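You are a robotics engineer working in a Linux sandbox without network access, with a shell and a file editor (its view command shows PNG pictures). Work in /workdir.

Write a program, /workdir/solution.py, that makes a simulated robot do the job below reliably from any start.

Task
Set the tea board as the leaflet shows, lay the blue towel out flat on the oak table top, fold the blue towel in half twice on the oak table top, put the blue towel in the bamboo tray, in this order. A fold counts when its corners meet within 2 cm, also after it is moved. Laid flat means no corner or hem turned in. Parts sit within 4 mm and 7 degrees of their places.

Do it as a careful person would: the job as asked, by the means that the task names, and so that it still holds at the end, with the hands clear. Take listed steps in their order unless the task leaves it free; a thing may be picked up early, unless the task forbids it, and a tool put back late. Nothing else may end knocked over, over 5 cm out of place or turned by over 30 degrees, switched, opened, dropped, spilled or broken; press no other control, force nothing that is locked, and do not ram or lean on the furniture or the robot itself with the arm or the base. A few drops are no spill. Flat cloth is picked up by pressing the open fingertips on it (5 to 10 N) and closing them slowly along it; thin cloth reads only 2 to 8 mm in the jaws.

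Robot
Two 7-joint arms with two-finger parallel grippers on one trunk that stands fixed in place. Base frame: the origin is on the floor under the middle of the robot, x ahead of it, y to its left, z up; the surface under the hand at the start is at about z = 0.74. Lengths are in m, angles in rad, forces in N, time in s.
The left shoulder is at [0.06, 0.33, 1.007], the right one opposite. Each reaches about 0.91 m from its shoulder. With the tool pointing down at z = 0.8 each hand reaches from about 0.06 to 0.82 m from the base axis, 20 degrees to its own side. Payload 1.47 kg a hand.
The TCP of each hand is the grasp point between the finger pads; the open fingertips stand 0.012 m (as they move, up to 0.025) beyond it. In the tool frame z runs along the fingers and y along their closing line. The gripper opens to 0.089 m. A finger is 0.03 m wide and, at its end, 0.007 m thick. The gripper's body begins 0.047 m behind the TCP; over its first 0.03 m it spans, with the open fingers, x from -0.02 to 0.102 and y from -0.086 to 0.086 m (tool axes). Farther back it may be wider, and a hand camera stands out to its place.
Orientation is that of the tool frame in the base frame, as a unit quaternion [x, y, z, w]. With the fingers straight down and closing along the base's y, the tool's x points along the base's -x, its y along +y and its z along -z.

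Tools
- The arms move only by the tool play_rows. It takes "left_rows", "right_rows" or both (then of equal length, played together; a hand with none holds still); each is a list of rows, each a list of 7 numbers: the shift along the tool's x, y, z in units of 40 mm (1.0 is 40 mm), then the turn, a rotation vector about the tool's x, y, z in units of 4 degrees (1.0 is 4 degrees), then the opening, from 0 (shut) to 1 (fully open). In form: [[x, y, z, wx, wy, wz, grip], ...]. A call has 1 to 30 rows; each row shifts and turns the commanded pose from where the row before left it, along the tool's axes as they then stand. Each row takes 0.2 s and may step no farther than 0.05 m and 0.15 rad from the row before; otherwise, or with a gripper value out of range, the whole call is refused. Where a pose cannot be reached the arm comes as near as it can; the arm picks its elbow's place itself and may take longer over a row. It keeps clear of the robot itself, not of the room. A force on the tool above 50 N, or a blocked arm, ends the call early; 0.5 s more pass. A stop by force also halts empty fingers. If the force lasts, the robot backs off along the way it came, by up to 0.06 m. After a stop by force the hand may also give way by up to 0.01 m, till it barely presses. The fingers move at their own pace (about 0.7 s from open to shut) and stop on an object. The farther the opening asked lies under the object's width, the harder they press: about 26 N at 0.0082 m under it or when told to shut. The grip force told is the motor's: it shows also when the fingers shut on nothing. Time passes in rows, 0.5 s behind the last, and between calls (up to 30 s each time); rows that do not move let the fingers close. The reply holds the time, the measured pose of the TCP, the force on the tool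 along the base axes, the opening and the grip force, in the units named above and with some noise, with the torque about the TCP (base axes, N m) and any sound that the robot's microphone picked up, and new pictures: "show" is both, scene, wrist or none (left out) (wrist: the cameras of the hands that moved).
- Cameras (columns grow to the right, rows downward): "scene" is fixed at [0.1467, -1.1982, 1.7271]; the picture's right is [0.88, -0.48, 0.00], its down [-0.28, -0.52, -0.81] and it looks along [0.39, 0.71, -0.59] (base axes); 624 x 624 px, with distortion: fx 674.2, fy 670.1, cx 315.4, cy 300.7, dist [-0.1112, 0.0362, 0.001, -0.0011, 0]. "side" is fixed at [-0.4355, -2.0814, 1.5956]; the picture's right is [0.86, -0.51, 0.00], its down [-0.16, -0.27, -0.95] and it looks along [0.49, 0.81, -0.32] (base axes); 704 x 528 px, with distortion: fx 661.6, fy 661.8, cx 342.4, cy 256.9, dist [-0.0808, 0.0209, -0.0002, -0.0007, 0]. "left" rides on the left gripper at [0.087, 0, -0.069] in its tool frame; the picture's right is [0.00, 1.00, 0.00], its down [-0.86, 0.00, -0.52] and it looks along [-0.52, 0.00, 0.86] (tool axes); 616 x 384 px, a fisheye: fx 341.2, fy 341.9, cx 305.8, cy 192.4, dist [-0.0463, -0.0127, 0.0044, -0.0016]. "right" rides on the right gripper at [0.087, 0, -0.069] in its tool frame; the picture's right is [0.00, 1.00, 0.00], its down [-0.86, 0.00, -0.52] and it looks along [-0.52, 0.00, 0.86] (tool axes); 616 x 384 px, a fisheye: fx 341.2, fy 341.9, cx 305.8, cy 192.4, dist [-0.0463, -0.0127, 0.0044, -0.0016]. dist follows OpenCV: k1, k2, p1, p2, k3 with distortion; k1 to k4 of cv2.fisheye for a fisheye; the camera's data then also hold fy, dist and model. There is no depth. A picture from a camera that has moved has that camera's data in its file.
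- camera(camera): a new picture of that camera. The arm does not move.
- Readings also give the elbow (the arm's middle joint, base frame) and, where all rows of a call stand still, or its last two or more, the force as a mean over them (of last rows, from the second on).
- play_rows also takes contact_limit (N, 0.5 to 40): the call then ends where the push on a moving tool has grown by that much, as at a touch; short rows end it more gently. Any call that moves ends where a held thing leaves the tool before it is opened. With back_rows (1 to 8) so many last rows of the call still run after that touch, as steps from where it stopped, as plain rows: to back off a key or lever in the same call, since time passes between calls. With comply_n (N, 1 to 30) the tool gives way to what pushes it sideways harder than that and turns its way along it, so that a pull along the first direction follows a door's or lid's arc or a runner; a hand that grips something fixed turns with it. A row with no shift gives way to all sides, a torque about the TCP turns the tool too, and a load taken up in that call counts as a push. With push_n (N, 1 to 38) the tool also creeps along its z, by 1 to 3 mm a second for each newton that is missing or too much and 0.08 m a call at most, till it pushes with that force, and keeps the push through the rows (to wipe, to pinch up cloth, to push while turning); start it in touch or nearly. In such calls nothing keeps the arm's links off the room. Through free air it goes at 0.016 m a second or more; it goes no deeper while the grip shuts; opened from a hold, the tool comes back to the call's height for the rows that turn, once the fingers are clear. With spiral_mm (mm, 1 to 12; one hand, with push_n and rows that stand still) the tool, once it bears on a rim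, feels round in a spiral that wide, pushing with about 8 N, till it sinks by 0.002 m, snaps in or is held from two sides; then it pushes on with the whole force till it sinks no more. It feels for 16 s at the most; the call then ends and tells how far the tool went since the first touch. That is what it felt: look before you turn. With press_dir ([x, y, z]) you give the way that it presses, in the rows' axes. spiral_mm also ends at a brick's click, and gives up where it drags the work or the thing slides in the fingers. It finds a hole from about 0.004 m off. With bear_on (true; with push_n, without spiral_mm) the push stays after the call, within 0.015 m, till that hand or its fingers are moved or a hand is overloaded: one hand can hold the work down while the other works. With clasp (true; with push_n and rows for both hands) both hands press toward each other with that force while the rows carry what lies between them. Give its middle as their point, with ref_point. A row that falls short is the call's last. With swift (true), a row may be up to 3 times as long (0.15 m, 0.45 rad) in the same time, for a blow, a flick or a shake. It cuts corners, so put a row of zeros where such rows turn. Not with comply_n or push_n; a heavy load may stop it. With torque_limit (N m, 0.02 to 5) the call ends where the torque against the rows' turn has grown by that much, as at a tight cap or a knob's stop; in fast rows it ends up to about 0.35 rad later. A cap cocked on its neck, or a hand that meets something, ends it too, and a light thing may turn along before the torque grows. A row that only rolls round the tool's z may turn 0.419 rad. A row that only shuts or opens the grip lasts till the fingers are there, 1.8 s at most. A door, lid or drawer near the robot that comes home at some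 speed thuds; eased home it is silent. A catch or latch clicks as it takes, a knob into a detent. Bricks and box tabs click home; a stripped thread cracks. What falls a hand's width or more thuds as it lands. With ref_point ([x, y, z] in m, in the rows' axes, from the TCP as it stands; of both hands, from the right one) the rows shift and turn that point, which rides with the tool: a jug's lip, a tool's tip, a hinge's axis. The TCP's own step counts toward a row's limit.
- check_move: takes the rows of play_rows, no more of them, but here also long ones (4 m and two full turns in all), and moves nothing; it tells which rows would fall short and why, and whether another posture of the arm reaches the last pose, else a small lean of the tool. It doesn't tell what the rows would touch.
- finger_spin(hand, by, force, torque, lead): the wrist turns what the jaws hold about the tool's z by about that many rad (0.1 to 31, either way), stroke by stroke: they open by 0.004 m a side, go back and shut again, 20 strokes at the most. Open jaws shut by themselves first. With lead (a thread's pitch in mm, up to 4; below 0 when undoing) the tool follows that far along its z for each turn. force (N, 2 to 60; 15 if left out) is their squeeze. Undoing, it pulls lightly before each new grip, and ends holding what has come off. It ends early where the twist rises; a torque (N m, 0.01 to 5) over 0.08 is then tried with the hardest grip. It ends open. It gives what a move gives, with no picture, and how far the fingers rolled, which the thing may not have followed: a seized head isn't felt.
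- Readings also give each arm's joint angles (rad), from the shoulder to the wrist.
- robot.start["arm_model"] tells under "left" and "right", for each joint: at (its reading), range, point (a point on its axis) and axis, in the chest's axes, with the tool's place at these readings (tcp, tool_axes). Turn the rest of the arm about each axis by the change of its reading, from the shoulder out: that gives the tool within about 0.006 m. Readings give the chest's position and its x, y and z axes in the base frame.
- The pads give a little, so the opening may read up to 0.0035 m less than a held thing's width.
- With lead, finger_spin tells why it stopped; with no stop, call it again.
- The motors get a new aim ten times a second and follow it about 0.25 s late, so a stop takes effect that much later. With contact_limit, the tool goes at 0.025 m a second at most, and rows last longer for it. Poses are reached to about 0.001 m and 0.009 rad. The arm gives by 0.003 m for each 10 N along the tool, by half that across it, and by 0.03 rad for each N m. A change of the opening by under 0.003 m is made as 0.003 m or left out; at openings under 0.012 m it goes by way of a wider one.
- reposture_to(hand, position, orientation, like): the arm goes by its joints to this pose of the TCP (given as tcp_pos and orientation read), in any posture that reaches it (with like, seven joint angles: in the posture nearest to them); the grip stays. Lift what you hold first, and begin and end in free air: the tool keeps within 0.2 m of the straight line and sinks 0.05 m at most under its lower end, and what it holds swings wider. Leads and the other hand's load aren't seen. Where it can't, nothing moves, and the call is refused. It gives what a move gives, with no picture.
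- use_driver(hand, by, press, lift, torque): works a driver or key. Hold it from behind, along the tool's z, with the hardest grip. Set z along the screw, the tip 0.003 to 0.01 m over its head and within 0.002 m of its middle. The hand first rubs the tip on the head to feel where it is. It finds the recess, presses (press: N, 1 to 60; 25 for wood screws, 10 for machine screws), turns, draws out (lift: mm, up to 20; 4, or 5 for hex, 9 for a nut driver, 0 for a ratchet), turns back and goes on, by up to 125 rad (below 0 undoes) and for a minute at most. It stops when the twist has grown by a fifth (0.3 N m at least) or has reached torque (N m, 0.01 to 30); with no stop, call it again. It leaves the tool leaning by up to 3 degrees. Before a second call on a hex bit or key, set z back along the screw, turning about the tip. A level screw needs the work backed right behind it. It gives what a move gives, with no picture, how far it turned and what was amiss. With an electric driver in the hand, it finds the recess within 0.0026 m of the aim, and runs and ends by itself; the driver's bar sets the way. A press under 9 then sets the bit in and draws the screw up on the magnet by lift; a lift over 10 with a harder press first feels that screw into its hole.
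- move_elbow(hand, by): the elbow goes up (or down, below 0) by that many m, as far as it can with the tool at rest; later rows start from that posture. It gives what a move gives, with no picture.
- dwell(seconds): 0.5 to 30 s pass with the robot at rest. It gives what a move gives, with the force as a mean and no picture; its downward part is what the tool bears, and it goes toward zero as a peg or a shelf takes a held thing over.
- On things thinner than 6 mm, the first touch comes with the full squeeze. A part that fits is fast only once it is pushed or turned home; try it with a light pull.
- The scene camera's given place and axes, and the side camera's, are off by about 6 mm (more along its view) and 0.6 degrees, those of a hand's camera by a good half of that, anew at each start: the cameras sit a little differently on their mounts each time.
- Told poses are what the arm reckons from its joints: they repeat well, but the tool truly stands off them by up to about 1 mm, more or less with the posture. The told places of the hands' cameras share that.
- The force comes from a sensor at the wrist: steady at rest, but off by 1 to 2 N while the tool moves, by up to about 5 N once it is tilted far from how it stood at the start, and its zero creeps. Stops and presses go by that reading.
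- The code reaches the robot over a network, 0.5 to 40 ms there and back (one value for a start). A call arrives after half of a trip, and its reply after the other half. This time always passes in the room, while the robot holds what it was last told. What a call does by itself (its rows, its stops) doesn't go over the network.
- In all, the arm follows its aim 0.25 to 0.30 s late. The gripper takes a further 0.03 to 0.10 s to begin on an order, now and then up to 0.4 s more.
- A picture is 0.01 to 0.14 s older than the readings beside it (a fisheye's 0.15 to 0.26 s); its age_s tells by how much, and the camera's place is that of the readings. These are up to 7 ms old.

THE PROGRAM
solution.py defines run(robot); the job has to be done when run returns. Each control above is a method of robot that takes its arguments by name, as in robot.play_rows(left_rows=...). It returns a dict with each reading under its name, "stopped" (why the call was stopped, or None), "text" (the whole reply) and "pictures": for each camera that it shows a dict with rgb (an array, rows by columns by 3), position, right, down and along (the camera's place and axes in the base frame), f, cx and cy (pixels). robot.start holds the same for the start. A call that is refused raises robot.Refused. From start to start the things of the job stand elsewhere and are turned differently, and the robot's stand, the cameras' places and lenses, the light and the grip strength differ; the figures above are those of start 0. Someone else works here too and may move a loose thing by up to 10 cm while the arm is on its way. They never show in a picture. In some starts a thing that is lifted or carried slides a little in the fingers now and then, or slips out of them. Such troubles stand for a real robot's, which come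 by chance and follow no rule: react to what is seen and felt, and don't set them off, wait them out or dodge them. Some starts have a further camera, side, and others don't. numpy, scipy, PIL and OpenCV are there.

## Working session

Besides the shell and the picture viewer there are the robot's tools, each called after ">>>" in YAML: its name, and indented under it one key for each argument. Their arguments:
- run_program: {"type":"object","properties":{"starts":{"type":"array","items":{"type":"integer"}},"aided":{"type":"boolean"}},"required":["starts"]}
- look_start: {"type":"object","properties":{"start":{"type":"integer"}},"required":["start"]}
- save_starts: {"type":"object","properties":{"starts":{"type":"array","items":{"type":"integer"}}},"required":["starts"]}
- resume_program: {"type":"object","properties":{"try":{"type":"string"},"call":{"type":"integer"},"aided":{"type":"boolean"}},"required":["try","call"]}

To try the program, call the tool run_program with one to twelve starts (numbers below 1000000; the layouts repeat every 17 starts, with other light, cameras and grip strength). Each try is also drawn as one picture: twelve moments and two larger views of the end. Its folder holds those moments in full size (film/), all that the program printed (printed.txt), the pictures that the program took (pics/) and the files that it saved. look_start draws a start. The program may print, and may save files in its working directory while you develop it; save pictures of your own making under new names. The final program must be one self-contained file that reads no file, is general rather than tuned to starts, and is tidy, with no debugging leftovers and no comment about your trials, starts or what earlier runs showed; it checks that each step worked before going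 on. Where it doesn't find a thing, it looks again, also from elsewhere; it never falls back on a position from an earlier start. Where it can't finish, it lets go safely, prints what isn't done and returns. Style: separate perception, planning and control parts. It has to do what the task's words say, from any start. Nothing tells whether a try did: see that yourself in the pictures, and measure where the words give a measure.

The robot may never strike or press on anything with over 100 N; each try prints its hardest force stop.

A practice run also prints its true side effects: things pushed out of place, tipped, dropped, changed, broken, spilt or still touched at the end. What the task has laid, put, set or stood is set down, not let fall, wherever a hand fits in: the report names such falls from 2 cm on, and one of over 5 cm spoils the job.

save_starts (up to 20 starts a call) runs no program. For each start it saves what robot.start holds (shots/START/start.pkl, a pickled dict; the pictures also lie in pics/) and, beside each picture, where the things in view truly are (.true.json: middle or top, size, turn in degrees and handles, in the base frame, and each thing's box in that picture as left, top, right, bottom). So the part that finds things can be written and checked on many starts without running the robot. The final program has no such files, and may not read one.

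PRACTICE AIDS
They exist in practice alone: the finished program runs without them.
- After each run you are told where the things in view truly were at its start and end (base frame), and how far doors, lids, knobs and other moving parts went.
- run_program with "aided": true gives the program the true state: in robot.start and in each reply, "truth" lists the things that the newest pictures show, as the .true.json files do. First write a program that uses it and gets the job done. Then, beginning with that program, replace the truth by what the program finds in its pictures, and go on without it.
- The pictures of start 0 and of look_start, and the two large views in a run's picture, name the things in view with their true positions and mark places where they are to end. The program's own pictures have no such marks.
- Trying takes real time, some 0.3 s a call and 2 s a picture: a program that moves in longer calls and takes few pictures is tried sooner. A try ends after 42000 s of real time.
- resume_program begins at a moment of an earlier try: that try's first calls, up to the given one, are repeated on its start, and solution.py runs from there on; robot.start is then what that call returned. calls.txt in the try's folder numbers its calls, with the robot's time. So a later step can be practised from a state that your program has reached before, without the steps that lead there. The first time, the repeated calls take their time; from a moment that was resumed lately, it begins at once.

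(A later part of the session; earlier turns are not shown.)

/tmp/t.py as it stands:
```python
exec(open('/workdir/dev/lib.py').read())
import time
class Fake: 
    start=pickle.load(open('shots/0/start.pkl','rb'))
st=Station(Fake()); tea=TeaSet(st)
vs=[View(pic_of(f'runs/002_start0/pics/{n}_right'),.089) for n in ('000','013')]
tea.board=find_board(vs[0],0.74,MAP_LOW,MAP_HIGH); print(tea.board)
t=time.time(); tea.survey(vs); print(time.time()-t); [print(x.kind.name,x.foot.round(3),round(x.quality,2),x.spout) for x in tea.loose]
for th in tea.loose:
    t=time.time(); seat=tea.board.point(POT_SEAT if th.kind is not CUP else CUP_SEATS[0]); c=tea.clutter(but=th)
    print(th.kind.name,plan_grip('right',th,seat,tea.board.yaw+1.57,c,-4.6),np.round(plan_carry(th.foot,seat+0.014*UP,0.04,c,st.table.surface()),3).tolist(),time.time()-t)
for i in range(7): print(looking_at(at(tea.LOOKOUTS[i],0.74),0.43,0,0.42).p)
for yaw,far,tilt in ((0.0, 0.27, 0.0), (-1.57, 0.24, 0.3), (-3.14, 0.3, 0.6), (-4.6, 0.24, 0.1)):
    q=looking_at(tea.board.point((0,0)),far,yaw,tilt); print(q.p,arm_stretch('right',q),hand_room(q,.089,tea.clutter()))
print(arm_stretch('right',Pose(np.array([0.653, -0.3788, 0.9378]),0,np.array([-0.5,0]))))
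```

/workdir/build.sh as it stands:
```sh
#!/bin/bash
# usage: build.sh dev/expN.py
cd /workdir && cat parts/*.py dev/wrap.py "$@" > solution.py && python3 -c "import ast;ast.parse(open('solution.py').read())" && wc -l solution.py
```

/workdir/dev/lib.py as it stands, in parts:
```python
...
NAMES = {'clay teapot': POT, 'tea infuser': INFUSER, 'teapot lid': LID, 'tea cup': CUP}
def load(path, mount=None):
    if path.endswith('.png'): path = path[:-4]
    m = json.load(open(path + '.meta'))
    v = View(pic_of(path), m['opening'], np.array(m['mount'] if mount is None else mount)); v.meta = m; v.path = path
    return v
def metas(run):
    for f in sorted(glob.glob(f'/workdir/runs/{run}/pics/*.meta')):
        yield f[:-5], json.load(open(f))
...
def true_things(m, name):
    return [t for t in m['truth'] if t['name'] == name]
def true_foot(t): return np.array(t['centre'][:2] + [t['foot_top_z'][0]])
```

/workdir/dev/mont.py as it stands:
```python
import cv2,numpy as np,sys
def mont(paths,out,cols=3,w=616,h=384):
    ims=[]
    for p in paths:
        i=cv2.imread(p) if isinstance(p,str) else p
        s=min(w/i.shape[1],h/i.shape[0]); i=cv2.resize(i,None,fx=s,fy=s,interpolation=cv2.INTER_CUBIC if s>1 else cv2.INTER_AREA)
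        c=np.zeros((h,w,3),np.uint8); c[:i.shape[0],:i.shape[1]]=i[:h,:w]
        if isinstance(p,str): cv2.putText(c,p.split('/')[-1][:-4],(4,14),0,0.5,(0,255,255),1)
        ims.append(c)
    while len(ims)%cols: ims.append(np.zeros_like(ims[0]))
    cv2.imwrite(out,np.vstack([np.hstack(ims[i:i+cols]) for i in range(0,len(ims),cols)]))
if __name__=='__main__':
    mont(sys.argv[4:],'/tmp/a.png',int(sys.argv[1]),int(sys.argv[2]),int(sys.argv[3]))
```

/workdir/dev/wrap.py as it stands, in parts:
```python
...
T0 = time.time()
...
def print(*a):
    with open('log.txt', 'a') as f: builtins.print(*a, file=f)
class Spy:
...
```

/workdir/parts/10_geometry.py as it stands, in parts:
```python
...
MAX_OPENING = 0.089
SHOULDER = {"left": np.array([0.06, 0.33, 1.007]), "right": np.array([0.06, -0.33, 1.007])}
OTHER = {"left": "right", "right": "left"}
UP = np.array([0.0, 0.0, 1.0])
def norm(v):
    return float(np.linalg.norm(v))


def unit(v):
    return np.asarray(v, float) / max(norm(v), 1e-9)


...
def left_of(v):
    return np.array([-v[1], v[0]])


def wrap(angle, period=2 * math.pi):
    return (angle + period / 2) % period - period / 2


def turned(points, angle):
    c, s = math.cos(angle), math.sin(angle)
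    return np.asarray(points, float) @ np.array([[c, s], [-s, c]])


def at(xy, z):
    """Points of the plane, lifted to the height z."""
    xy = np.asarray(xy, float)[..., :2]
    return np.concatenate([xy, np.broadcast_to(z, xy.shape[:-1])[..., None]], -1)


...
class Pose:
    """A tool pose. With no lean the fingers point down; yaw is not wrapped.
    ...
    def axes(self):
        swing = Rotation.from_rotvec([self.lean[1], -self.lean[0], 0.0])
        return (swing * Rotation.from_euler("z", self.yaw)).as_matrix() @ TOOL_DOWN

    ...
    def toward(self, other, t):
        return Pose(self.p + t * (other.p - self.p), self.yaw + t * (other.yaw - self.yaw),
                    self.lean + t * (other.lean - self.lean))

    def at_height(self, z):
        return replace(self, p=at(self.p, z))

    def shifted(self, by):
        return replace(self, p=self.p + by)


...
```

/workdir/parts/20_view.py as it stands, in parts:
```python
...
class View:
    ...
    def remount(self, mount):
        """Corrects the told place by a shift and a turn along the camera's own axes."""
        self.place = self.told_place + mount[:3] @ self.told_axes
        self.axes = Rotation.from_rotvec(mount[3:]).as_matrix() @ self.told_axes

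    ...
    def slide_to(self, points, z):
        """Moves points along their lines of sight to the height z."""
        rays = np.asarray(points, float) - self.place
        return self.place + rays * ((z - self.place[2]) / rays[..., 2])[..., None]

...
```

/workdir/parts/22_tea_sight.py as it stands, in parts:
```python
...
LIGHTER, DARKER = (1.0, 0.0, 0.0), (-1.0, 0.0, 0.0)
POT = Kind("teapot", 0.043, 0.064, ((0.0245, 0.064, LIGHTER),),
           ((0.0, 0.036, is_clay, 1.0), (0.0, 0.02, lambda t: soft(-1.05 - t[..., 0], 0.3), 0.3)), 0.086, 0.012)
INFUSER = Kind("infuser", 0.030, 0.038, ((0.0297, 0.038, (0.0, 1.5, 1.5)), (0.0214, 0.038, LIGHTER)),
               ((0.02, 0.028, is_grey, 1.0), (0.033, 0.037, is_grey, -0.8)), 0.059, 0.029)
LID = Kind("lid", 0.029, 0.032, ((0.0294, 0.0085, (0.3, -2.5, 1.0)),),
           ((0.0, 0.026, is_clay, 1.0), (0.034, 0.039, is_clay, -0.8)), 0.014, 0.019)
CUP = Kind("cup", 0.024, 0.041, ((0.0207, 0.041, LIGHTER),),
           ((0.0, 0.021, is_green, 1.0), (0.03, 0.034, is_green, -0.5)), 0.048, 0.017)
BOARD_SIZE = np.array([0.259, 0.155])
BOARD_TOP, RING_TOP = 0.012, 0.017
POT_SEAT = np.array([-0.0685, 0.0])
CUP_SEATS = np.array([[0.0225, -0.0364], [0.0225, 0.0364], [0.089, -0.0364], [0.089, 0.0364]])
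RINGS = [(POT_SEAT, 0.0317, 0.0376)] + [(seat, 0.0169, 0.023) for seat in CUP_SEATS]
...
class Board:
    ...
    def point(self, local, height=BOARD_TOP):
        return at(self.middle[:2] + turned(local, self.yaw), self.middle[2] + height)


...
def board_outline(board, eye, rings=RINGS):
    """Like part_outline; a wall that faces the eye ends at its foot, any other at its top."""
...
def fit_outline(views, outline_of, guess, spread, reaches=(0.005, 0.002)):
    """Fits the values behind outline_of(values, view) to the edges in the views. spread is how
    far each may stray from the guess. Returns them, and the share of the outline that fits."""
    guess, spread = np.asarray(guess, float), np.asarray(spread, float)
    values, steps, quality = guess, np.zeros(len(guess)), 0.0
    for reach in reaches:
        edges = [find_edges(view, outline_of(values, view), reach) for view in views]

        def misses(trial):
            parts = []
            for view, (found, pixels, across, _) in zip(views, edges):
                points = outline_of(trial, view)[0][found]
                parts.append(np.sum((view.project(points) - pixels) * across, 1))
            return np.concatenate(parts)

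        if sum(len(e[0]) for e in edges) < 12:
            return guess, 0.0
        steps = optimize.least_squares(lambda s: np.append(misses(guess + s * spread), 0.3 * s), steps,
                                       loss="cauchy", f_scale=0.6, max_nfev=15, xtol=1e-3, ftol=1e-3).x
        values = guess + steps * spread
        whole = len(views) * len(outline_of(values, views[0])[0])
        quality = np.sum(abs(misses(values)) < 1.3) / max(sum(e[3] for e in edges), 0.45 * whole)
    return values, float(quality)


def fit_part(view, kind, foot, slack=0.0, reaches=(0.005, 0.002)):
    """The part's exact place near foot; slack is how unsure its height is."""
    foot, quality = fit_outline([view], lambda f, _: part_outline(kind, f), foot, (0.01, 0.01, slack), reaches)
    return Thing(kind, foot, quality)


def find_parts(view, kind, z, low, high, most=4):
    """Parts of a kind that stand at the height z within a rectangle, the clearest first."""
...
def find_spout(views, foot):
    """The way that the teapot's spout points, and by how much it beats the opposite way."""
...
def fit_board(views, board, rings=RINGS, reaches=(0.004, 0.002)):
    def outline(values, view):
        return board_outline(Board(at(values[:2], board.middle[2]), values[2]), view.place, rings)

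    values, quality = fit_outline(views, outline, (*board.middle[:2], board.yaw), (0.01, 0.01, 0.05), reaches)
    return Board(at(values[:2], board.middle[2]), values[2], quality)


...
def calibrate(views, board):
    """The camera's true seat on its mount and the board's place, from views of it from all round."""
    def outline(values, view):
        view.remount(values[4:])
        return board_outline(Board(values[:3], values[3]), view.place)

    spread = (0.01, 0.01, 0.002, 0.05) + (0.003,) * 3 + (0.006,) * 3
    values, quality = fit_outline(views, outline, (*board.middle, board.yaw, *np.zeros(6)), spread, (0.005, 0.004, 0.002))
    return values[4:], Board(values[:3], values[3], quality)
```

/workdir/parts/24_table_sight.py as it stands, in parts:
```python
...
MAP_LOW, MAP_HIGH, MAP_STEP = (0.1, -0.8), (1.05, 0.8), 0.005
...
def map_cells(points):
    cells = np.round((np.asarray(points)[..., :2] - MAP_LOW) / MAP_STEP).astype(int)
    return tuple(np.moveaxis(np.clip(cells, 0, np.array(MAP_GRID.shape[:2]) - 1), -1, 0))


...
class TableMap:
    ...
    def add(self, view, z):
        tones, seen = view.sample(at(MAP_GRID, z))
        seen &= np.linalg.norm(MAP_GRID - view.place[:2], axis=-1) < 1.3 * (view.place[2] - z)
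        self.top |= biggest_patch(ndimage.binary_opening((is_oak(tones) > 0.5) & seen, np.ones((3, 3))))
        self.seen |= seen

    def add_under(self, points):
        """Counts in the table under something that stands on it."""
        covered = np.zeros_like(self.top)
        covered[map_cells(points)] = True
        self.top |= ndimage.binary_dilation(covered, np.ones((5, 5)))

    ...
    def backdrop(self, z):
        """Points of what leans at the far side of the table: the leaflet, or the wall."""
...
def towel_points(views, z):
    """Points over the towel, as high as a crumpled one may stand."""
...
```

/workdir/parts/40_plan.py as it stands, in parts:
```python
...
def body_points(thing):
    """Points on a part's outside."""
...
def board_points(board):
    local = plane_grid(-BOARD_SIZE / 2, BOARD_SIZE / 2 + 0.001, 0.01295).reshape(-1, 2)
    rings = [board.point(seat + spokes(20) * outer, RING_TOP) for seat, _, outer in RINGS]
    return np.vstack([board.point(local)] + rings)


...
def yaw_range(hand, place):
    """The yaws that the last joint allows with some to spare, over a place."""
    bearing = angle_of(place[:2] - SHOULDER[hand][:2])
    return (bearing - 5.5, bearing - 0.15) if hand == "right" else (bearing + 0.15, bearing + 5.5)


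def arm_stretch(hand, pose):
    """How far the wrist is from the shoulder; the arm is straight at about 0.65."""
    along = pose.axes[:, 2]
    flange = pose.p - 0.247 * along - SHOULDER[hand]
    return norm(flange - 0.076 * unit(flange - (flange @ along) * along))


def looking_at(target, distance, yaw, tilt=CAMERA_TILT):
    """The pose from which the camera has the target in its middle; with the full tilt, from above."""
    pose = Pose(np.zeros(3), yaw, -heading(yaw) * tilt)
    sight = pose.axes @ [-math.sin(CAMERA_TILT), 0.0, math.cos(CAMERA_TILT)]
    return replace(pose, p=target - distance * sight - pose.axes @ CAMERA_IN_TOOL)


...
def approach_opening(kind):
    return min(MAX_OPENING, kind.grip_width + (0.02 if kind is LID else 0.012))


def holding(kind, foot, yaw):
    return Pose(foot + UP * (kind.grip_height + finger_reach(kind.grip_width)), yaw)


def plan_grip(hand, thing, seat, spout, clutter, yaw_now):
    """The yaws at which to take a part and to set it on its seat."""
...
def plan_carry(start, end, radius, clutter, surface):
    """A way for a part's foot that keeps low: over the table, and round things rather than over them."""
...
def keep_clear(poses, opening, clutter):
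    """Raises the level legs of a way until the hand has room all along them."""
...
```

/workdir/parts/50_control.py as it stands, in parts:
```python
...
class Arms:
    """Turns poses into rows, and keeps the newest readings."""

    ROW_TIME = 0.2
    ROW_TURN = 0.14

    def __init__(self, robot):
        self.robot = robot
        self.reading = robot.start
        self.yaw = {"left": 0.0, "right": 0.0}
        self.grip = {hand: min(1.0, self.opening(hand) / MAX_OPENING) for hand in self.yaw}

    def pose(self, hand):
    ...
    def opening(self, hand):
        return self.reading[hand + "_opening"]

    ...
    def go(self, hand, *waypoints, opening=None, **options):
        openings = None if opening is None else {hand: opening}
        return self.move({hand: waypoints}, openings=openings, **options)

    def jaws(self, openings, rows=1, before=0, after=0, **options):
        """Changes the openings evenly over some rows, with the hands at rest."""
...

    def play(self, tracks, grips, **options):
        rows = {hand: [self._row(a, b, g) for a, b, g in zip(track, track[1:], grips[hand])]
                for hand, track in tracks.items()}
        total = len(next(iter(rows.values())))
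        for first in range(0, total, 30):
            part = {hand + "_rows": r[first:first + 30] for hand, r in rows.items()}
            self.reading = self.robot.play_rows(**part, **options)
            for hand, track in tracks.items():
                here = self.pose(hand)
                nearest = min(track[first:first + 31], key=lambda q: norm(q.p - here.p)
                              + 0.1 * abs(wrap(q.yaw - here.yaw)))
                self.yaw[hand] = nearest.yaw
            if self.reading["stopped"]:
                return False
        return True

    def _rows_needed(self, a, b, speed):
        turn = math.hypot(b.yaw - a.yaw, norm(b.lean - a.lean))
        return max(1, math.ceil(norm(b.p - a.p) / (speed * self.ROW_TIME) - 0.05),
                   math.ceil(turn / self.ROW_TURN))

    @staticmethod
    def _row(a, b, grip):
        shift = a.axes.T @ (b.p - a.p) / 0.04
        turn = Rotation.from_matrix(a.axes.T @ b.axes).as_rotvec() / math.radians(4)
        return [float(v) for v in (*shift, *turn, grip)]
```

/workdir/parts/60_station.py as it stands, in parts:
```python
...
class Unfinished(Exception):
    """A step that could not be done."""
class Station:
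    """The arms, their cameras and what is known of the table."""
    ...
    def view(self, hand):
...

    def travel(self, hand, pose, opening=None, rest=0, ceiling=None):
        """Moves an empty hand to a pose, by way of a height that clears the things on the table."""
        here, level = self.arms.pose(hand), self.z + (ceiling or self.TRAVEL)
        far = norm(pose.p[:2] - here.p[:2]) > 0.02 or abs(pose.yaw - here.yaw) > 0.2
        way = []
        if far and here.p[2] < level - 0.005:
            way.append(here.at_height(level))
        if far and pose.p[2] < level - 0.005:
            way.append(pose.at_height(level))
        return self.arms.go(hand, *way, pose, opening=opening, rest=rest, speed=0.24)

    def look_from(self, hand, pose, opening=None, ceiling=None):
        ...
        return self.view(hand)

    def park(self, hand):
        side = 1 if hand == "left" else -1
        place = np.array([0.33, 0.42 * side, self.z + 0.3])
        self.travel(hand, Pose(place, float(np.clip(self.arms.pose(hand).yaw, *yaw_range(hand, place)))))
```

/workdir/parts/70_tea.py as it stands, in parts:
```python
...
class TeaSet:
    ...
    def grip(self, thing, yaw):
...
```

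View /tmp/a.png

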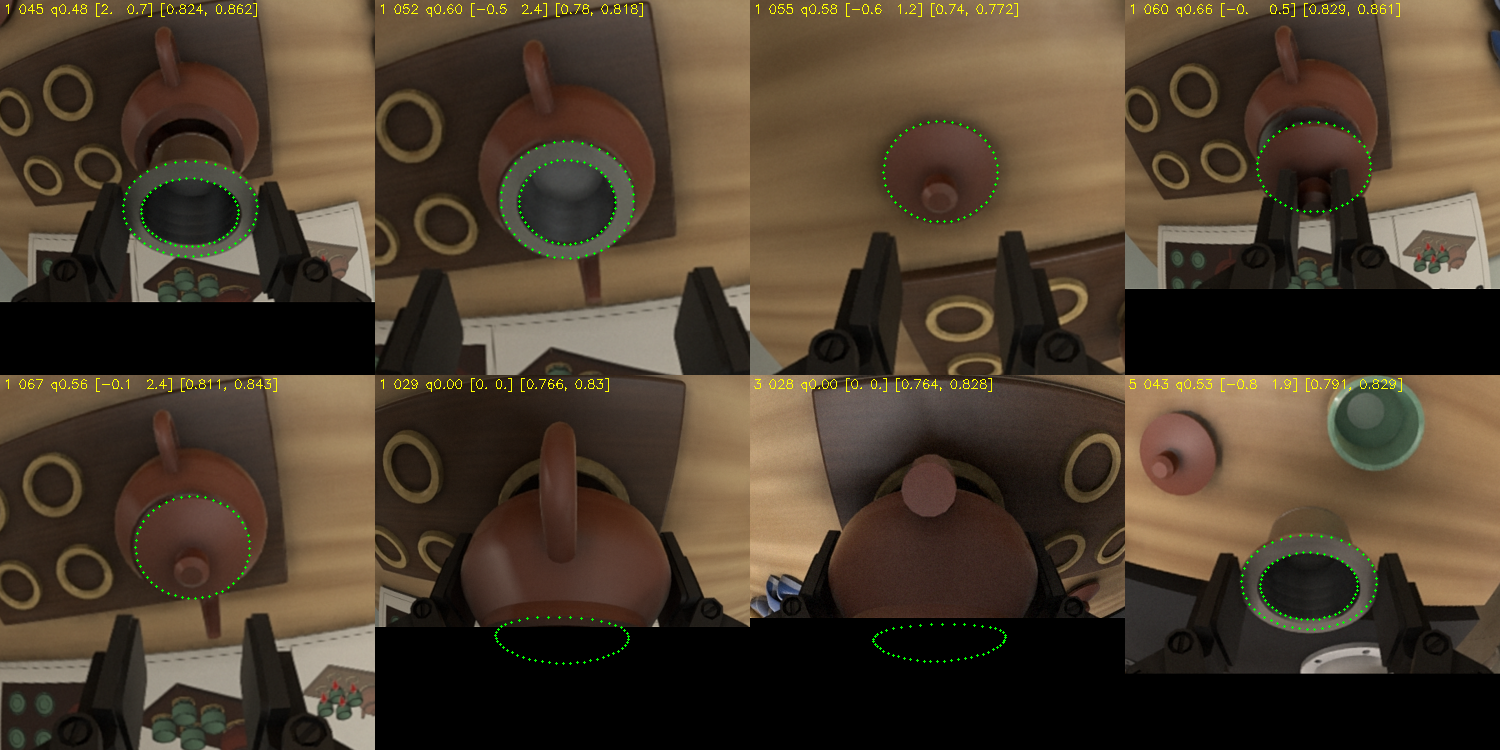

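```bash
cd /workdir && python3 - <<'EOF'
p='parts/50_control.py'; s=open(p).read()
a=s.index('    def play(self'); b=s.index('    @staticmethod\n    def _row')
s=s[:a]+'''    def play(self, tracks, grips, **options):
        """Plays tracks of poses. Where an arm falls short, it tries again with its elbow raised."""
        done, total, setbacks = 0, len(next(iter(grips.values()))), 0
        while done < total:
            end = min(done + 30, total)
            rows = {hand + "_rows": [self._row(a, b, grip) for a, b, grip in
                                     zip(track[done:end], track[done + 1:], grips[hand][done:])]
                    for hand, track in tracks.items()}
            self.reading = self.robot.play_rows(**rows, **options)
            reached = {hand: self._follow(hand, track, done, end) for hand, track in tracks.items()}
            if self.reading["stopped"]:
                return False
            short = [hand for hand in tracks if hand + " hand out of reach" in self.reading["text"]]
            if short:
                setbacks += 1
                if setbacks > 2:
                    return False
                for hand in short:
                    self.raise_elbow(hand, 0.0)
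                end = min(min(reached.values()), total - 1)
                if not self._rejoin({hand: track[end] for hand, track in tracks.items()}):
                    return False
            done = end
        return True

    def raise_elbow(self, hand, leeway=0.09):
        """Turning the hand makes the elbow drift sideways and down; this brings it back."""
        pose = self.pose(hand)
        wrist = pose.p - 0.247 * pose.axes[:, 2] - SHOULDER[hand]
        elbow = np.array(self.reading[hand + "_elbow"]) - SHOULDER[hand]
        if abs(elbow[:2] @ left_of(unit(wrist[:2]))) > leeway:
            self.reading = self.robot.move_elbow(hand=hand, by=0.25)

    def _follow(self, hand, track, first, last):
        """The index of the pose that the hand has come to; it also tells the yaw's whole turns."""
        here = self.pose(hand)
        index = min(range(last, first - 1, -1),
                    key=lambda i: norm(track[i].p - here.p) + 0.1 * abs(wrap(track[i].yaw - here.yaw)))
        self.yaw[hand] = track[index].yaw
        return index

    def _rejoin(self, poses):
        rows = {}
        for hand, goal in poses.items():
            steps = [self.pose(hand).toward(goal, t) for t in np.linspace(0, 1, 5)]
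            rows[hand + "_rows"] = [self._row(a, b, self.grip[hand]) for a, b in zip(steps, steps[1:])]
        self.reading = self.robot.play_rows(**rows)
        return not self.reading["stopped"] and "out of reach" not in self.reading["text"]

    def _rows_needed(self, a, b, speed):
        turn = abs(b.yaw - a.yaw) + norm(b.lean - a.lean)
        return max(1, math.ceil(norm(b.p - a.p) / (speed * self.ROW_TIME) - 0.02), math.ceil(turn / self.ROW_TURN))

'''+s[b:]
s=s.replace("ROW_TURN = 0.14","ROW_TURN = 0.145")
open(p,'w').write(s)

p='parts/60_station.py'; s=open(p).read()
s=s.replace("""        return self.arms.go(hand, *way, pose, opening=opening, rest=rest, speed=0.24)
""","""        arrived = self.arms.go(hand, *way, pose, opening=opening, rest=rest, speed=0.24)
        self.arms.raise_elbow(hand)
        return arrived
""")
s=s.replace("""        self.travel(hand, Pose(place, float(np.clip(self.arms.pose(hand).yaw, *yaw_range(hand, place)))))""",
"""        self.travel(hand, Pose(place, allowed_yaw(hand, place, self.arms.pose(hand).yaw)))""")
open(p,'w').write(s)

p='parts/40_plan.py'; s=open(p).read()
s=s.replace('''def arm_stretch(''','''def allowed_yaw(hand, place, wish):
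    return float(np.clip(wish, *yaw_range(hand, place)))


def arm_stretch(''')
open(p,'w').write(s)

p='parts/22_tea_sight.py'; s=open(p).read()
s=s.replace("""        quality = np.sum(abs(misses(values)) < 1.3) / max""","""        distance = min(norm(outline_of(values, view)[0].mean(0) - view.place) for view in views)
        leeway = max(1.3, 0.0008 * views[0].focal[0] / distance)
        quality = np.sum(abs(misses(values)) < leeway) / max""")
s=s.replace("spread = (0.01, 0.01, 0.002, 0.05) + (0.003,) * 3 + (0.006,) * 3","spread = (0.01, 0.01, 0.0003, 0.05) + (0.003,) * 3 + (0.008,) * 3")
open(p,'w').write(s)
EOF
cat > /tmp/t4.py <<'EOF'
exec(open('/workdir/dev/lib.py').read())
for s in (1,2,3,4,5,6,7):
    L=list(metas(f'006_start{s}'))
    views=[load(f) for f,m in L if m['who'][0]=='calibrate']
    t=true_things(views[0].meta,'tea board')[0]
    b=Board(at(t['centre'][:2],0.74),math.radians(t['yaw']))
    mount,b2=calibrate(views,b)
    print(s,np.round(mount*1000,1),np.round((b2.middle-b.middle)*1000,1),round(np.degrees(b2.yaw-b.yaw),1),round(b2.quality,2))
    out=[]
    for f,m in L:
        if m['who'][0] in('measure_pot','hover') and len(out)<7:
            v=load(f,mount)
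            ts=[(t,NAMES[t['name']]) for t in m['truth'] if t['name'] in NAMES]
            c=v.place+v.axes[2]*0.16
            t,k=min(ts,key=lambda tk:norm(true_foot(tk[0])+tk[1].height*UP-c))
            foot=true_foot(t); th=fit_part(v,k,foot); th2=fit_part(v,k,foot,0.01)
            out.append(f"{m['who'][0][0]} {k.name[:3]} q{th.quality:.2f} {np.round((th.foot-foot)[:2]*1000,1)} dz{(th2.foot-foot)[2]*1000:.1f}")
    print('   ',' | '.join(out))
EOF
python3 /tmp/t4.py
```

```text
1 [  1.2   2.4  -0.5   0.9  -1.7 -11.1] [-0.8  1.4  1.7] -1.2 0.87
    m tea q0.94 [0.4 2.8] dz-1.9 | h tea q0.90 [-0.7  1.7] dz-0.9 | h tea q0.79 [-0.7  1.4] dz-8.2 | h inf q0.75 [0.8 1.5] dz3.2 | h inf q0.70 [-0.5  2.4] dz3.5 | h lid q0.65 [-0.6  1.2] dz3.1 | h lid q0.60 [-0.1  2.4] dz5.0
2 [-0.6  0.9  0.8  3.6 -0.2 -7. ] [-1.9  0.7 -0. ] -0.6 0.86
    m tea q1.00 [-1.5  0.5] dz-2.4 | h tea q0.88 [-0.7  0.1] dz-7.5 | m tea q0.79 [-1.9  1.5] dz-2.3 | m tea q0.90 [-1.8  1.2] dz-2.0 | m tea q0.88 [-1.8  1.4] dz-2.4 | m tea q0.83 [-1.9  1. ] dz-2.6
3 [-0.  -2.9  1.4  8.4  0.3 -8.1] [-0.3  2.3  0.8] -0.5 0.86
    m tea q0.96 [-0.2  1.7] dz-2.1 | h tea q0.90 [-0.8  0.4] dz-0.7 | h tea q0.50 [1.2 1.5] dz-4.8 | m tea q0.96 [-1.   2.5] dz-1.4 | h tea q0.50 [1.2 1.5] dz-5.2 | m tea q1.00 [-0.6  1.9] dz-1.4 | h tea q0.56 [-0.1  2.1] dz-4.8
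4 [ -5.2  -0.4  -6.   -2.2 -19.6  20.6] [-0.5  0.4  3.1] 1.9 0.83
    m tea q0.98 [-0.1 -0.1] dz-1.6 | m tea q1.00 [-0.4 -0.6] dz-2.0 | m tea q1.00 [-0.7 -0.4] dz-2.1 | m tea q1.00 [-0.3 -0.3] dz-2.6 | m tea q1.00 [-0.4 -0.3] dz-2.4
5 [ 0.5  0.2 -4.1 -7.5 -4.5 -9.8] [1.1 1.4 2.9] -0.4 0.87
    m tea q0.96 [1.8 2.3] dz0.0 | h tea q0.77 [1.1 1.6] dz1.6 | h tea q0.81 [1.  1.9] dz0.7 | h inf q0.52 [0.1 0.6] dz5.0 | h tea q0.88 [3.3 2. ] dz-1.8 | h inf q0.42 [-5.4 -4. ] dz9.4 | h inf q0.47 [-5.  -4.6] dz6.8
6 [ 3.2  2.8  0.6  5.4 -1.7 -4.6] [-1.7 -1.3  0.3] 0.0 0.82
    m tea q0.90 [-0.8 -0.8] dz-1.1 | h tea q0.90 [-1.3  0.8] dz0.7 | h tea q0.58 [-1.1 -0.6] dz-0.4 | m tea q0.83 [-1.4  0.3] dz-0.1 | m tea q0.90 [-1.5  0.4] dz-0.9 | m tea q0.90 [-1.3  0.3] dz-0.2 | m tea q0.85 [-1.2  0.4] dz-0.8
7 [2.9 1.6 2.6 2.  2.4 5.7] [-1.9  0.2  0.7] 0.5 0.88
    m tea q0.96 [-3.1  0.9] dz-1.9 | h tea q0.75 [-1.2  0.1] dz-2.4 | m tea q0.96 [-1.8  1. ] dz-0.7 | h tea q0.69 [-0.7  0.3] dz-3.1 | m tea q0.94 [-1.3  0.9] dz-1.3 | h tea q0.71 [-0.9 -0. ] dz-2.3 | m tea q1.00 [-1.4  0.9] dz-1.4
```

```bash
cd /workdir && python3 - <<'EOF'
p='parts/22_tea_sight.py'; s=open(p).read()
s=s.replace("""        view.remount(values[4:])
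        return board_outline(Board(values[:3], values[3]), view.place)

    spread = (0.01, 0.01, 0.0003, 0.05) + (0.003,) * 3 + (0.008,) * 3
    values, quality = fit_outline(views, outline, (*board.middle, board.yaw, *np.zeros(6)), spread, (0.005, 0.004, 0.002))
    return values[4:], Board(values[:3], values[3], quality)""","""        view.remount(values[3:])
        return board_outline(Board(at(values[:2], board.middle[2]), values[2]), view.place)

    spread = (0.01, 0.01, 0.05) + (0.003,) * 3 + (0.008,) * 3
    values, quality = fit_outline(views, outline, (*board.middle[:2], board.yaw, *np.zeros(6)), spread,
                                  (0.007, 0.005, 0.003, 0.002))
    return values[3:], Board(at(values[:2], board.middle[2]), values[2], quality)""")
s=s.replace("(0.0245, 0.064, LIGHTER)","(0.0241, 0.064, LIGHTER)")
open(p,'w').write(s)
EOF
python3 /tmp/t4.py
```

```text
1 [  1.2   0.4   1.2   6.9  -1.5 -17.5] [-0.6  1.5  0. ] -1.5 0.86
    m tea q0.96 [0.5 1.4] dz-0.9 | h tea q0.90 [0.4 1.9] dz-0.2 | h tea q0.77 [-1.9  1.4] dz-2.0 | h inf q0.96 [-0.3  1.3] dz1.5 | h inf q0.99 [-1.5  2.1] dz1.6 | h lid q1.00 [-1.   1.4] dz1.5 | h lid q0.56 [-0.7  2.2] dz3.1
2 [-0.6  1.   0.8  3.5 -0.1 -7. ] [-1.9  0.7  0. ] -0.6 0.86
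    m tea q0.98 [-1.4  0.3] dz0.0 | h tea q0.69 [-0.4  0.4] dz-5.4 | m tea q0.92 [-1.9  1.2] dz0.1 | m tea q0.94 [-1.7  1.3] dz0.4 | m tea q0.92 [-1.8  1.5] dz0.0 | m tea q0.88 [-1.7  1.2] dz-0.2
3 [ 0.  -3.7  2.1 10.4  0.4 -8.9] [-0.3  2.3  0. ] -0.6 0.86
    m tea q0.98 [0.4 1.5] dz-0.5 | h tea q0.83 [-0.9 -0. ] dz0.8 | h tea q0.73 [2.7 1.6] dz-3.1 | m tea q0.98 [-0.9  3.2] dz0.3 | h tea q0.69 [2.3 1.6] dz-3.5 | m tea q1.00 [-0.5  2.6] dz0.3 | h tea q0.58 [1.3 2. ] dz-3.2
4 [ -4.9  -3.6  -3.1   6.7 -18.9  14.6] [-0.2  0.5  0. ] 1.6 0.81
    m tea q1.00 [ 2.  -0.6] dz-1.5 | m tea q1.00 [ 1.8 -1. ] dz-1.9 | m tea q1.00 [ 1.4 -0.9] dz-2.1 | m tea q0.98 [ 1.8 -0.8] dz-2.5 | m tea q0.96 [ 1.7 -0.9] dz-2.3
5 [  0.3  -3.   -1.3   1.6  -5.1 -11.5] [1.4 1.5 0. ] -0.5 0.84
    m tea q0.96 [1.  0.3] dz0.1 | h tea q0.83 [2.8 1. ] dz0.1 | h tea q0.81 [2.9 2. ] dz0.4 | h inf q0.97 [2.1 1.9] dz2.2 | h tea q0.85 [4.1 2.2] dz-2.8 | h inf q0.32 [-3.5 -2.7] dz1.2 | h inf q0.44 [-4.4 -3.3] dz-2.3
6 [ 3.3  2.6  0.9  5.8 -1.5 -4.8] [-1.6 -1.3  0. ] 0.0 0.82
    m tea q0.90 [-0.7 -0.7] dz1.0 | h tea q0.71 [-1.5  1.4] dz2.7 | h tea q0.56 [-0.8 -0.6] dz1.6 | m tea q0.81 [-1.7  0.6] dz2.0 | m tea q0.83 [-1.6  0.8] dz1.2 | m tea q0.88 [-1.5  0.5] dz2.1 | m tea q0.88 [-1.3  0.8] dz1.3
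7 [2.9 1.1 3.3 3.2 2.6 6.7] [-1.8  0.2  0. ] 0.6 0.87
    m tea q0.98 [-3.2  0.4] dz-0.0 | h tea q0.81 [-0.7  0.2] dz-0.4 | m tea q0.81 [-1.5  1.8] dz1.0 | h tea q0.75 [-0.2  0.5] dz-1.4 | m tea q0.77 [-1.2  1.6] dz0.3 | h tea q0.75 [-0.1  0. ] dz-3.1 | m tea q0.98 [-1.3  1.5] dz0.5
```

```bash
cd /workdir && sed -i "s/views=\[load(f) for f,m in L if m\['who'\]\[0\]=='calibrate'\]/views=[load(f) for f,m in L if m['who'][0]=='calibrate']+[load(f) for f,m in L[:2]]/" /tmp/t4.py && python3 /tmp/t4.py | cut -c1-230
```

```text
1 [  1.8   2.4   1.4  -0.7   0.9 -12.8] [-0.5  1.6  0. ] -1.3 0.82
    m tea q0.98 [0.3 2.1] dz-1.2 | h tea q0.90 [-0.3  1.7] dz-0.2 | h tea q0.75 [-1.1  1.7] dz-7.6 | h inf q0.97 [0.6 1.4] dz1.3 | h inf q0.99 [-0.6  2.2] dz1.7 | h lid q1.00 [-0.3  1.4] dz1.3 | h lid q0.52 [-0.1  2.2] dz3.1
2 [-1.5  0.8  1.   4.2 -3.8  8.4] [-1.9  0.7  0. ] 0.3 0.8
    m tea q0.98 [-1.3  0.3] dz-0.1 | h tea q0.69 [-0.5  0.8] dz-5.6 | m tea q0.96 [-2.   1.4] dz-0.2 | m tea q0.90 [-1.7  1.4] dz0.1 | m tea q0.94 [-1.9  1.7] dz0.1 | m tea q0.88 [-1.7  1.4] dz-0.3
3 [ 0.1 -3.2  2.4  8.6  0.5  5.5] [-0.2  2.3  0. ] 0.2 0.86
    m tea q0.98 [0.3 1.3] dz-0.8 | h tea q0.85 [-0.9  0.2] dz1.0 | h tea q0.65 [2.9 1.5] dz-3.5 | m tea q1.00 [-0.6  3.1] dz0.1 | h tea q0.67 [2.2 1.6] dz-3.7 | m tea q1.00 [-0.2  2.4] dz0.1 | h tea q0.62 [1. 2.] dz-3.4
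4 [ -3.3  -3.   -2.7   4.  -12.5   0.5] [-0.1  0.7  0. ] 0.7 0.8
    m tea q1.00 [ 1.7 -0.7] dz-1.9 | m tea q0.98 [ 1.6 -1.1] dz-2.2 | m tea q1.00 [ 1.2 -1. ] dz-2.5 | m tea q0.98 [ 1.5 -0.9] dz-2.8 | m tea q0.96 [ 1.5 -1. ] dz-2.6
5 [ 0.3 -0.9 -0.9 -6.4 -5.3  1.6] [1.5 1.5 0. ] 0.3 0.84
    m tea q0.96 [1.1 1. ] dz-0.4 | h tea q0.81 [2.  1.4] dz0.8 | h tea q0.83 [2. 2.] dz-0.1 | h inf q0.97 [1.2 1.7] dz2.0 | h tea q0.94 [3.1 2.5] dz-2.4 | h inf q0.38 [-3.7 -2.9] dz6.0 | h inf q0.42 [-3.3 -2.6] dz5.1
6 [ 2.3  3.1  1.1  4.1 -5.1 -3.5] [-1.6 -1.3  0. ] 0.1 0.83
    m tea q0.88 [-0.9 -0.4] dz0.8 | h tea q0.77 [-1.8  1.1] dz2.7 | h tea q0.60 [-1.2 -0.2] dz1.5 | m tea q0.85 [-1.9  0.4] dz1.7 | m tea q0.88 [-1.8  0.6] dz1.2 | m tea q0.88 [-1.8  0.4] dz1.8 | m tea q0.88 [-1.6  0.6] dz1.3
7 [ 2.6  2.3  3.5 -1.1  1.6 -2.3] [-1.7  0.1  0. ] 0.1 0.88
    m tea q0.98 [-2.9  0.7] dz-0.4 | h tea q0.79 [-1.2  0.3] dz-0.7 | m tea q0.92 [-1.8  1.3] dz0.9 | h tea q0.75 [-0.8  0.6] dz-1.4 | m tea q0.77 [-1.4  1.2] dz0.1 | h tea q0.75 [-0.7  0.2] dz-3.4 | m tea q1.00 [-1.6  1.1] dz0.1
```

```bash
cd /workdir && cat > parts/70_tea.py <<'EOF'

# ---------------------------------------------------------------- the job: the tea set

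class TeaSet:
    """As the leaflet shows: the teapot in the big ring, with its spout to the left when seen
    from it toward the cups; then the infuser in it, the lid on that, and a cup in each small ring."""

    HAND = "right"
    LOOKOUTS = ((0.41, 0.02), (0.41, -0.36), (0.3, -0.2), (0.3, 0.17), (0.48, -0.52), (0.55, -0.15))
    FOOT_OVER_BOARD = {POT: 0.0, INFUSER: 0.028, LID: 0.059, CUP: 0.0}
    TRIES = 6

    def __init__(self, station):
        self.station, self.arms = station, station.arms
        self.board = None
        self.loose, self.placed = [], []
        self.towel = np.zeros((0, 3))

    def run(self):
        self.station.park(OTHER[self.HAND])
        self.survey(self.calibrate())
        for kind in (POT, INFUSER, LID):
            self.set_part(kind, POT_SEAT)
        for seat in sorted(CUP_SEATS, key=lambda seat: -self.board.point(seat)[0]):
            self.set_part(CUP, seat)

    # -- finding things

    def lookout(self, index):
        place = at(self.LOOKOUTS[index], self.station.z)
        pose = looking_at(place, 0.43, allowed_yaw(self.HAND, place, 0.0), 0.42)
        return self.station.look_from(self.HAND, pose, MAX_OPENING)

    def find_board(self):
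        views = []
        for index in range(len(self.LOOKOUTS)):
            views.append(self.lookout(index))
            found = [find_board(view, self.station.z, MAP_LOW, MAP_HIGH) for view in views[-2:] if index > 0]
            if any(found):
                self.board = max(filter(None, found), key=lambda board: board.quality)
                return views
        raise Unfinished("the tea board was not found")

    def calibrate(self):
        """Looks at the board from all round, to learn how the camera sits on the hand.
        Returns the views from the lookouts."""
        for _ in range(3):
            far = self.find_board()
            middle = self.board.point((0, 0))
            stands = ((allowed_yaw(self.HAND, middle, 0.0), 0.27, 0.0), (-1.57, 0.24, 0.3), (-3.14, 0.3, 0.6), (-4.6, 0.24, 0.1))
            near = [self.station.look_from(self.HAND, looking_at(middle, distance, yaw, tilt), ceiling=0.12)
                    for yaw, distance, tilt in stands]
            mount, board = calibrate(near + far[-2:], self.board)
            if all(fit_board([view], board).quality > 0.55 for view in near):
                self.station.mounts[self.HAND], self.board = mount, board
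                for view in far:
                    view.remount(mount)
                return far
        raise Unfinished("the tea board could not be measured")

    def survey(self, views=()):
        """Finds the loose parts afresh, from more places as long as some are missing."""
        views, self.loose = list(views), []
        for index in range(len(self.LOOKOUTS)):
            if index >= len(views):
                views.append(self.lookout(index))
                self.follow_board(views[index])
            self.station.table.add(views[index], self.station.z)
            self.station.table.add_under(board_points(self.board))
            self.note_parts(views[index])
            if index > 0 and not any(self.missing(kind) for kind in self.FOOT_OVER_BOARD):
                break
        self.towel = towel_points(views, self.station.z)
        self.station.table.add_under(np.vstack([self.towel] + [body_points(thing) for thing in self.loose]))
        for pot in (thing for thing in self.loose if thing.kind is POT):
            pot.spout, _ = find_spout(views, pot.foot)

    def missing(self, kind, among=None):
        among = self.loose + self.placed if among is None else among
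        return (4 if kind is CUP else 1) - sum(thing.kind is kind for thing in among)

    def note_parts(self, view):
        """Adds what the view shows to the loose parts; of two at one place, the clearer is kept."""
        surface = ndimage.binary_dilation(self.station.table.surface(), np.ones((9, 9)))
        things = list(self.loose)
        for kind in (kind for kind in self.FOOT_OVER_BOARD if self.missing(kind, self.placed)):
            for thing in find_parts(view, kind, self.station.z, MAP_LOW, MAP_HIGH, 6):
                if self.over_board(thing.foot):
                    top = view.slide_to(thing.foot + kind.height * UP, self.station.z + BOARD_TOP + kind.height)
                    thing = fit_part(view, kind, top - kind.height * UP)
                if surface[map_cells(thing.foot)]:
                    thing.quality += 0.3 * (kind is POT) - 0.3 * norm(thing.foot[:2] - view.place[:2])
                    things.append(thing)
        self.loose = []
        for thing in sorted(things, key=lambda thing: -thing.quality):
            apart = all(norm((thing.foot - other.foot)[:2]) > 0.6 * (thing.kind.radius + other.kind.radius)
                        for other in self.loose + self.placed)
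            if apart and self.missing(thing.kind):
                self.loose.append(thing)

    def over_board(self, place):
        return bool(np.all(abs(turned(place[:2] - self.board.middle[:2], -self.board.yaw)) < BOARD_SIZE / 2))

    def free_rings(self, but=None):
        """The rings that nothing hides, leaving out the one at the place but."""
        hidden = [thing.foot for thing in self.placed] + ([] if but is None else [but])
        return [ring for ring in RINGS if all(norm((self.board.point(ring[0]) - h)[:2]) > 0.02 for h in hidden)]

    def follow_board(self, view, but=None):
        """Notices if the board has been moved; what stands on it has then gone along."""
        rings = self.free_rings(but)
        here = fit_board([view], self.board, rings)
        found = here if here.quality > 0.4 else find_board(view, self.station.z, MAP_LOW, MAP_HIGH, rings)
        if found is None or (found is not here and found.quality < here.quality + 0.2):
            return False
        found.yaw = self.board.yaw + wrap(found.yaw - self.board.yaw, math.pi)
        if max(norm(found.point(seat) - self.board.point(seat)) for seat, _, _ in RINGS) < 0.004:
            return False
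        for thing in self.placed:
            local = turned(thing.foot[:2] - self.board.middle[:2], -self.board.yaw)
            thing.foot = at(found.point(local), thing.foot[2])
            thing.spout += found.yaw - self.board.yaw
        print("   board moved", self.board, found)
        self.board = found
        return True

    def clutter(self, but=None):
        things = [body_points(thing) for thing in self.loose + self.placed if thing is not but]
        return np.vstack(things + [board_points(self.board), self.towel, self.station.table.backdrop(self.station.z)])

    def seat_of(self, kind, local):
        if kind in (INFUSER, LID):
            return at(self.placed[-1].foot, self.board.point(local)[2] + self.FOOT_OVER_BOARD[kind])
        return self.board.point(local)

    def hover(self, thing, yaw):
        pose = Pose(thing.foot + UP * (thing.kind.height + 0.06), yaw)
        return self.station.look_from(self.HAND, pose, approach_opening(thing.kind), ceiling=0.15)

    def refind(self, thing, view, least=0.55):
        """Measures a part anew, if it is still near where it was."""
        found = fit_part(view, thing.kind, thing.foot)
        if found.quality < least:
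            near = find_parts(view, thing.kind, thing.foot[2], thing.foot[:2] - 0.12, thing.foot[:2] + 0.12)
            others = [other for other in self.loose + self.placed if other is not thing and other.kind is thing.kind]
            near = [t for t in near if all(norm((t.foot - other.foot)[:2]) > 0.025 for other in others)]
            found = min(near, key=lambda t: norm(t.foot - thing.foot), default=None)
        thing.quality = found.quality if found else 0.0
        if found:
            thing.foot = found.foot
        return found is not None

    def measure_pot(self, pot):
        """Tells the spout from the handle, from the side."""
        for _ in range(3):
            low, high = yaw_range(self.HAND, pot.foot)
            yaws = [yaw for yaw in wrap(pot.spout) + math.pi * np.arange(-2.5, 2) if low <= yaw <= high]
            yaw = min(yaws, key=lambda yaw: abs(yaw - self.arms.pose(self.HAND).yaw))
            view = self.station.look_from(self.HAND, looking_at(pot.foot + 0.04 * UP, 0.22, yaw, -0.15), ceiling=0.15)
            if not self.refind(pot, view):
                return False
            pot.spout, margin = find_spout([view], pot.foot)
            if margin > 0.08 and abs(wrap(pot.spout - yaw - math.pi / 2, math.pi)) < 0.7:
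                return True
        return False

    # -- moving them

    def set_part(self, kind, local):
        for _ in range(self.TRIES):
            things = [thing for thing in self.loose if thing.kind is kind]
            if things:
                thing = min(things, key=lambda thing: norm(thing.foot - self.board.point(local)))
                if self.take_and_set(thing, local):
                    self.loose.remove(thing)
                    self.placed.append(thing)
                    return
                if thing.quality > 0:
                    continue
            self.survey()
        raise Unfinished(f"the {kind.name} is not in its place")

    def take_and_set(self, thing, local):
        """One try. If it fails, thing.quality tells whether the thing's place is still known."""
        kind = thing.kind
        if kind is POT and not self.measure_pot(thing):
            return False
        take, put = plan_grip(self.HAND, thing, self.seat_of(kind, local), self.board.yaw + math.pi / 2,
                              self.clutter(but=thing), self.arms.pose(self.HAND).yaw)
        before = thing.foot
        if not self.refind(thing, self.hover(thing, take)) or norm(thing.foot - before) > 0.012:
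            return False
        if not self.grip(thing, take):
            return False
        origin, seated = thing.foot, self.deliver(thing, local, put)
        if not seated and self.holds(kind) and self.carry(thing, origin, take):
            self.lower(holding(kind, origin, take))
        self.let_go(kind)
        thing.quality = 0.0
        return seated and self.is_seated(thing, local)

    def grip(self, thing, yaw):
        kind = thing.kind
        pose = holding(kind, thing.foot, yaw)
        over = pose.shifted(UP * (kind.height - kind.grip_height + 0.004))
        if self.arms.go(self.HAND, over, rest=1, speed=0.15):
            self.arms.go(self.HAND, pose, speed=0.025, contact_limit=7)
        if norm(self.arms.pose(self.HAND).p - pose.p) < 0.004:
            self.arms.jaws({self.HAND: max(0.0, kind.grip_width - 0.012)})
            if self.holds(kind):
                return True
        self.let_go(kind)
        return False

    def holds(self, kind):
        return abs(self.arms.opening(self.HAND) - kind.grip_width + 0.001) < 0.005

    def deliver(self, thing, local, yaw):
        """Carries a held part to its seat, also if that has moved, and lowers it there."""
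        kind, spout_offset = thing.kind, thing.spout - self.arms.pose(self.HAND).yaw
        for _ in range(3):
            if kind is POT:
                yaw += wrap(self.board.yaw + math.pi / 2 - spout_offset - yaw)
            if not self.carry(thing, self.seat_of(kind, local), yaw):
                return False
            view, here = self.station.view(self.HAND), self.arms.pose(self.HAND)
            if self.follow_board(view, but=thing.foot):
                continue
            seen = fit_part(view, kind, thing.foot, slack=0.004, reaches=(0.007, 0.004, 0.002))
            foot = seen.foot if seen.quality > 0.6 else thing.foot
            print("   in hand", np.round((foot - thing.foot) * 1000, 1), round(seen.quality, 2))
            thing.foot, thing.spout = self.seat_of(kind, local), yaw + spout_offset
            self.lower(Pose(here.p + thing.foot - foot, yaw))
            return self.holds(kind)
        return False

    def carry(self, thing, seat, yaw):
        """Brings a held part to just over a seat; False if it did not get there."""
        kind, start = thing.kind, self.arms.pose(self.HAND)
        clutter, in_hand = self.clutter(but=thing), holding(kind, np.zeros(3), yaw).p
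        radius = 0.08 if kind is POT else max(kind.radius, kind.grip_width / 2 + 0.013) + 0.007
        end = seat + {INFUSER: 0.044, LID: 0.016}.get(kind, 0.014) * UP
        way = plan_carry(start.p - in_hand, end, radius, clutter, self.station.table.surface())
        lengths = np.cumsum([1e-6] + [norm((b - a)[:2]) + 1e-6 for a, b in zip(way, way[1:])])
        poses = [holding(kind, foot, start.yaw + share * (yaw - start.yaw))
                 for foot, share in zip(way, (lengths - lengths[0]) / (lengths[-1] - lengths[0]))]
        poses = keep_clear(poses, kind.grip_width, clutter) + [holding(kind, end, yaw)]
        arrived = self.arms.go(self.HAND, *poses, speed=0.16, rest=2)
        thing.foot = self.arms.pose(self.HAND).p - in_hand
        return arrived and self.holds(kind)

    def lower(self, goal):
        self.arms.go(self.HAND, goal.at_height(self.arms.pose(self.HAND).p[2] - 0.002), rest=1, speed=0.05)
        self.arms.go(self.HAND, goal.shifted(-0.004 * UP), speed=0.02, contact_limit=4)
        print("   lower: ended", np.round((self.arms.pose(self.HAND).p - goal.p) * 1000, 1))

    def let_go(self, kind):
        self.arms.jaws({self.HAND: approach_opening(kind)})
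        here = self.arms.pose(self.HAND)
        self.arms.go(self.HAND, here.shifted(UP * (kind.height - kind.grip_height + 0.01)), speed=0.1)

    def is_seated(self, thing, local):
        view = self.hover(thing, self.arms.pose(self.HAND).yaw)
        self.follow_board(view, but=thing.foot)
        seat = self.seat_of(thing.kind, local)
        if not self.refind(thing, view, 0.35 if thing.kind is LID else 0.5):
            return False
        free = fit_part(view, thing.kind, thing.foot, slack=0.01)
        print("   seated:", thing.kind.name, np.round((thing.foot - seat) * 1000, 1), round(thing.quality, 2), "dz", round(1000 * (free.foot[2] - seat[2]), 1))
        if thing.kind is POT:
            print("   spout", np.degrees(wrap(find_spout([view], thing.foot)[0] - thing.spout, math.pi)))
        return norm((thing.foot - seat)[:2]) < 0.0035

EOF
cat >> dev/wrap.py <<'EOF'
def tea_errors(truth):
    get = lambda n: [t for t in truth if t['name'] == n]
    if not get('tea board'): return 'no board'
    b = get('tea board')[0]; B = Board(at(b['centre'][:2], 0.74), math.radians(b['yaw'])); out = []
    for n in ('clay teapot', 'tea infuser', 'teapot lid'):
        for t in get(n): out.append('%s %.1f z%.3f t%s' % (n[-3:], 1000 * norm(np.array(t['centre'][:2]) - B.point(POT_SEAT)[:2]), t['foot_top_z'][0], t['tilt']) + (' yaw%d' % np.degrees(wrap(math.radians(t['yaw'] - b['yaw']))) if 'clay' in n else ''))
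    for t in get('tea cup'): out.append('cup %.1f z%.3f t%s' % (1000 * min(norm(np.array(t['centre'][:2]) - B.point(s)[:2]) for s in CUP_SEATS), t['foot_top_z'][0], t['tilt']))
    return ' | '.join(out)
EOF
cat > dev/exp2.py <<'EOF'
def run(robot):
    spy = Spy(robot); st = Station(spy); spy.station = st
    tea = TeaSet(st)
    try:
        tea.run()
        st.look_from('right', looking_at(tea.board.point((0, 0)), 0.33, -math.pi))
        print('RESULT', tea_errors(spy.truth))
    except Exception as e:
        print(traceback.format_exc()); builtins.print('FAILED', repr(e))
    print('mount', st.mounts['right'] * 1000, st.z, 'real', time.time() - T0)
EOF
./build.sh dev/exp2.py; python3 /tmp/t.py | head -8 | cut -c1-100
```

```text
1125 solution.py
Board(middle=array([ 0.65994591, -0.4095898 ,  0.74      ]), yaw=np.float64(4.726292528494306), qual
1.5532722473144531
teapot [ 0.501 -0.497  0.74 ] 1.22 1.5533430342749535
cup [ 0.495 -0.279  0.74 ] 0.99 0.0
cup [ 0.403 -0.295  0.74 ] 0.98 0.0
lid [ 0.491 -0.361  0.74 ] 0.98 0.0
cup [ 0.494 -0.184  0.74 ] 0.97 0.0
cup [ 0.606 -0.188  0.74 ] 0.95 0.0
Traceback (most recent call last):
  File "/tmp/t.py", line 12, in <module>
    for i in range(7): print(looking_at(at(tea.LOOKOUTS[i],0.74),0.43,0,0.42).p)
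                                           ~~~~~~~~~~~~^^^
IndexError: tuple index out of range
```

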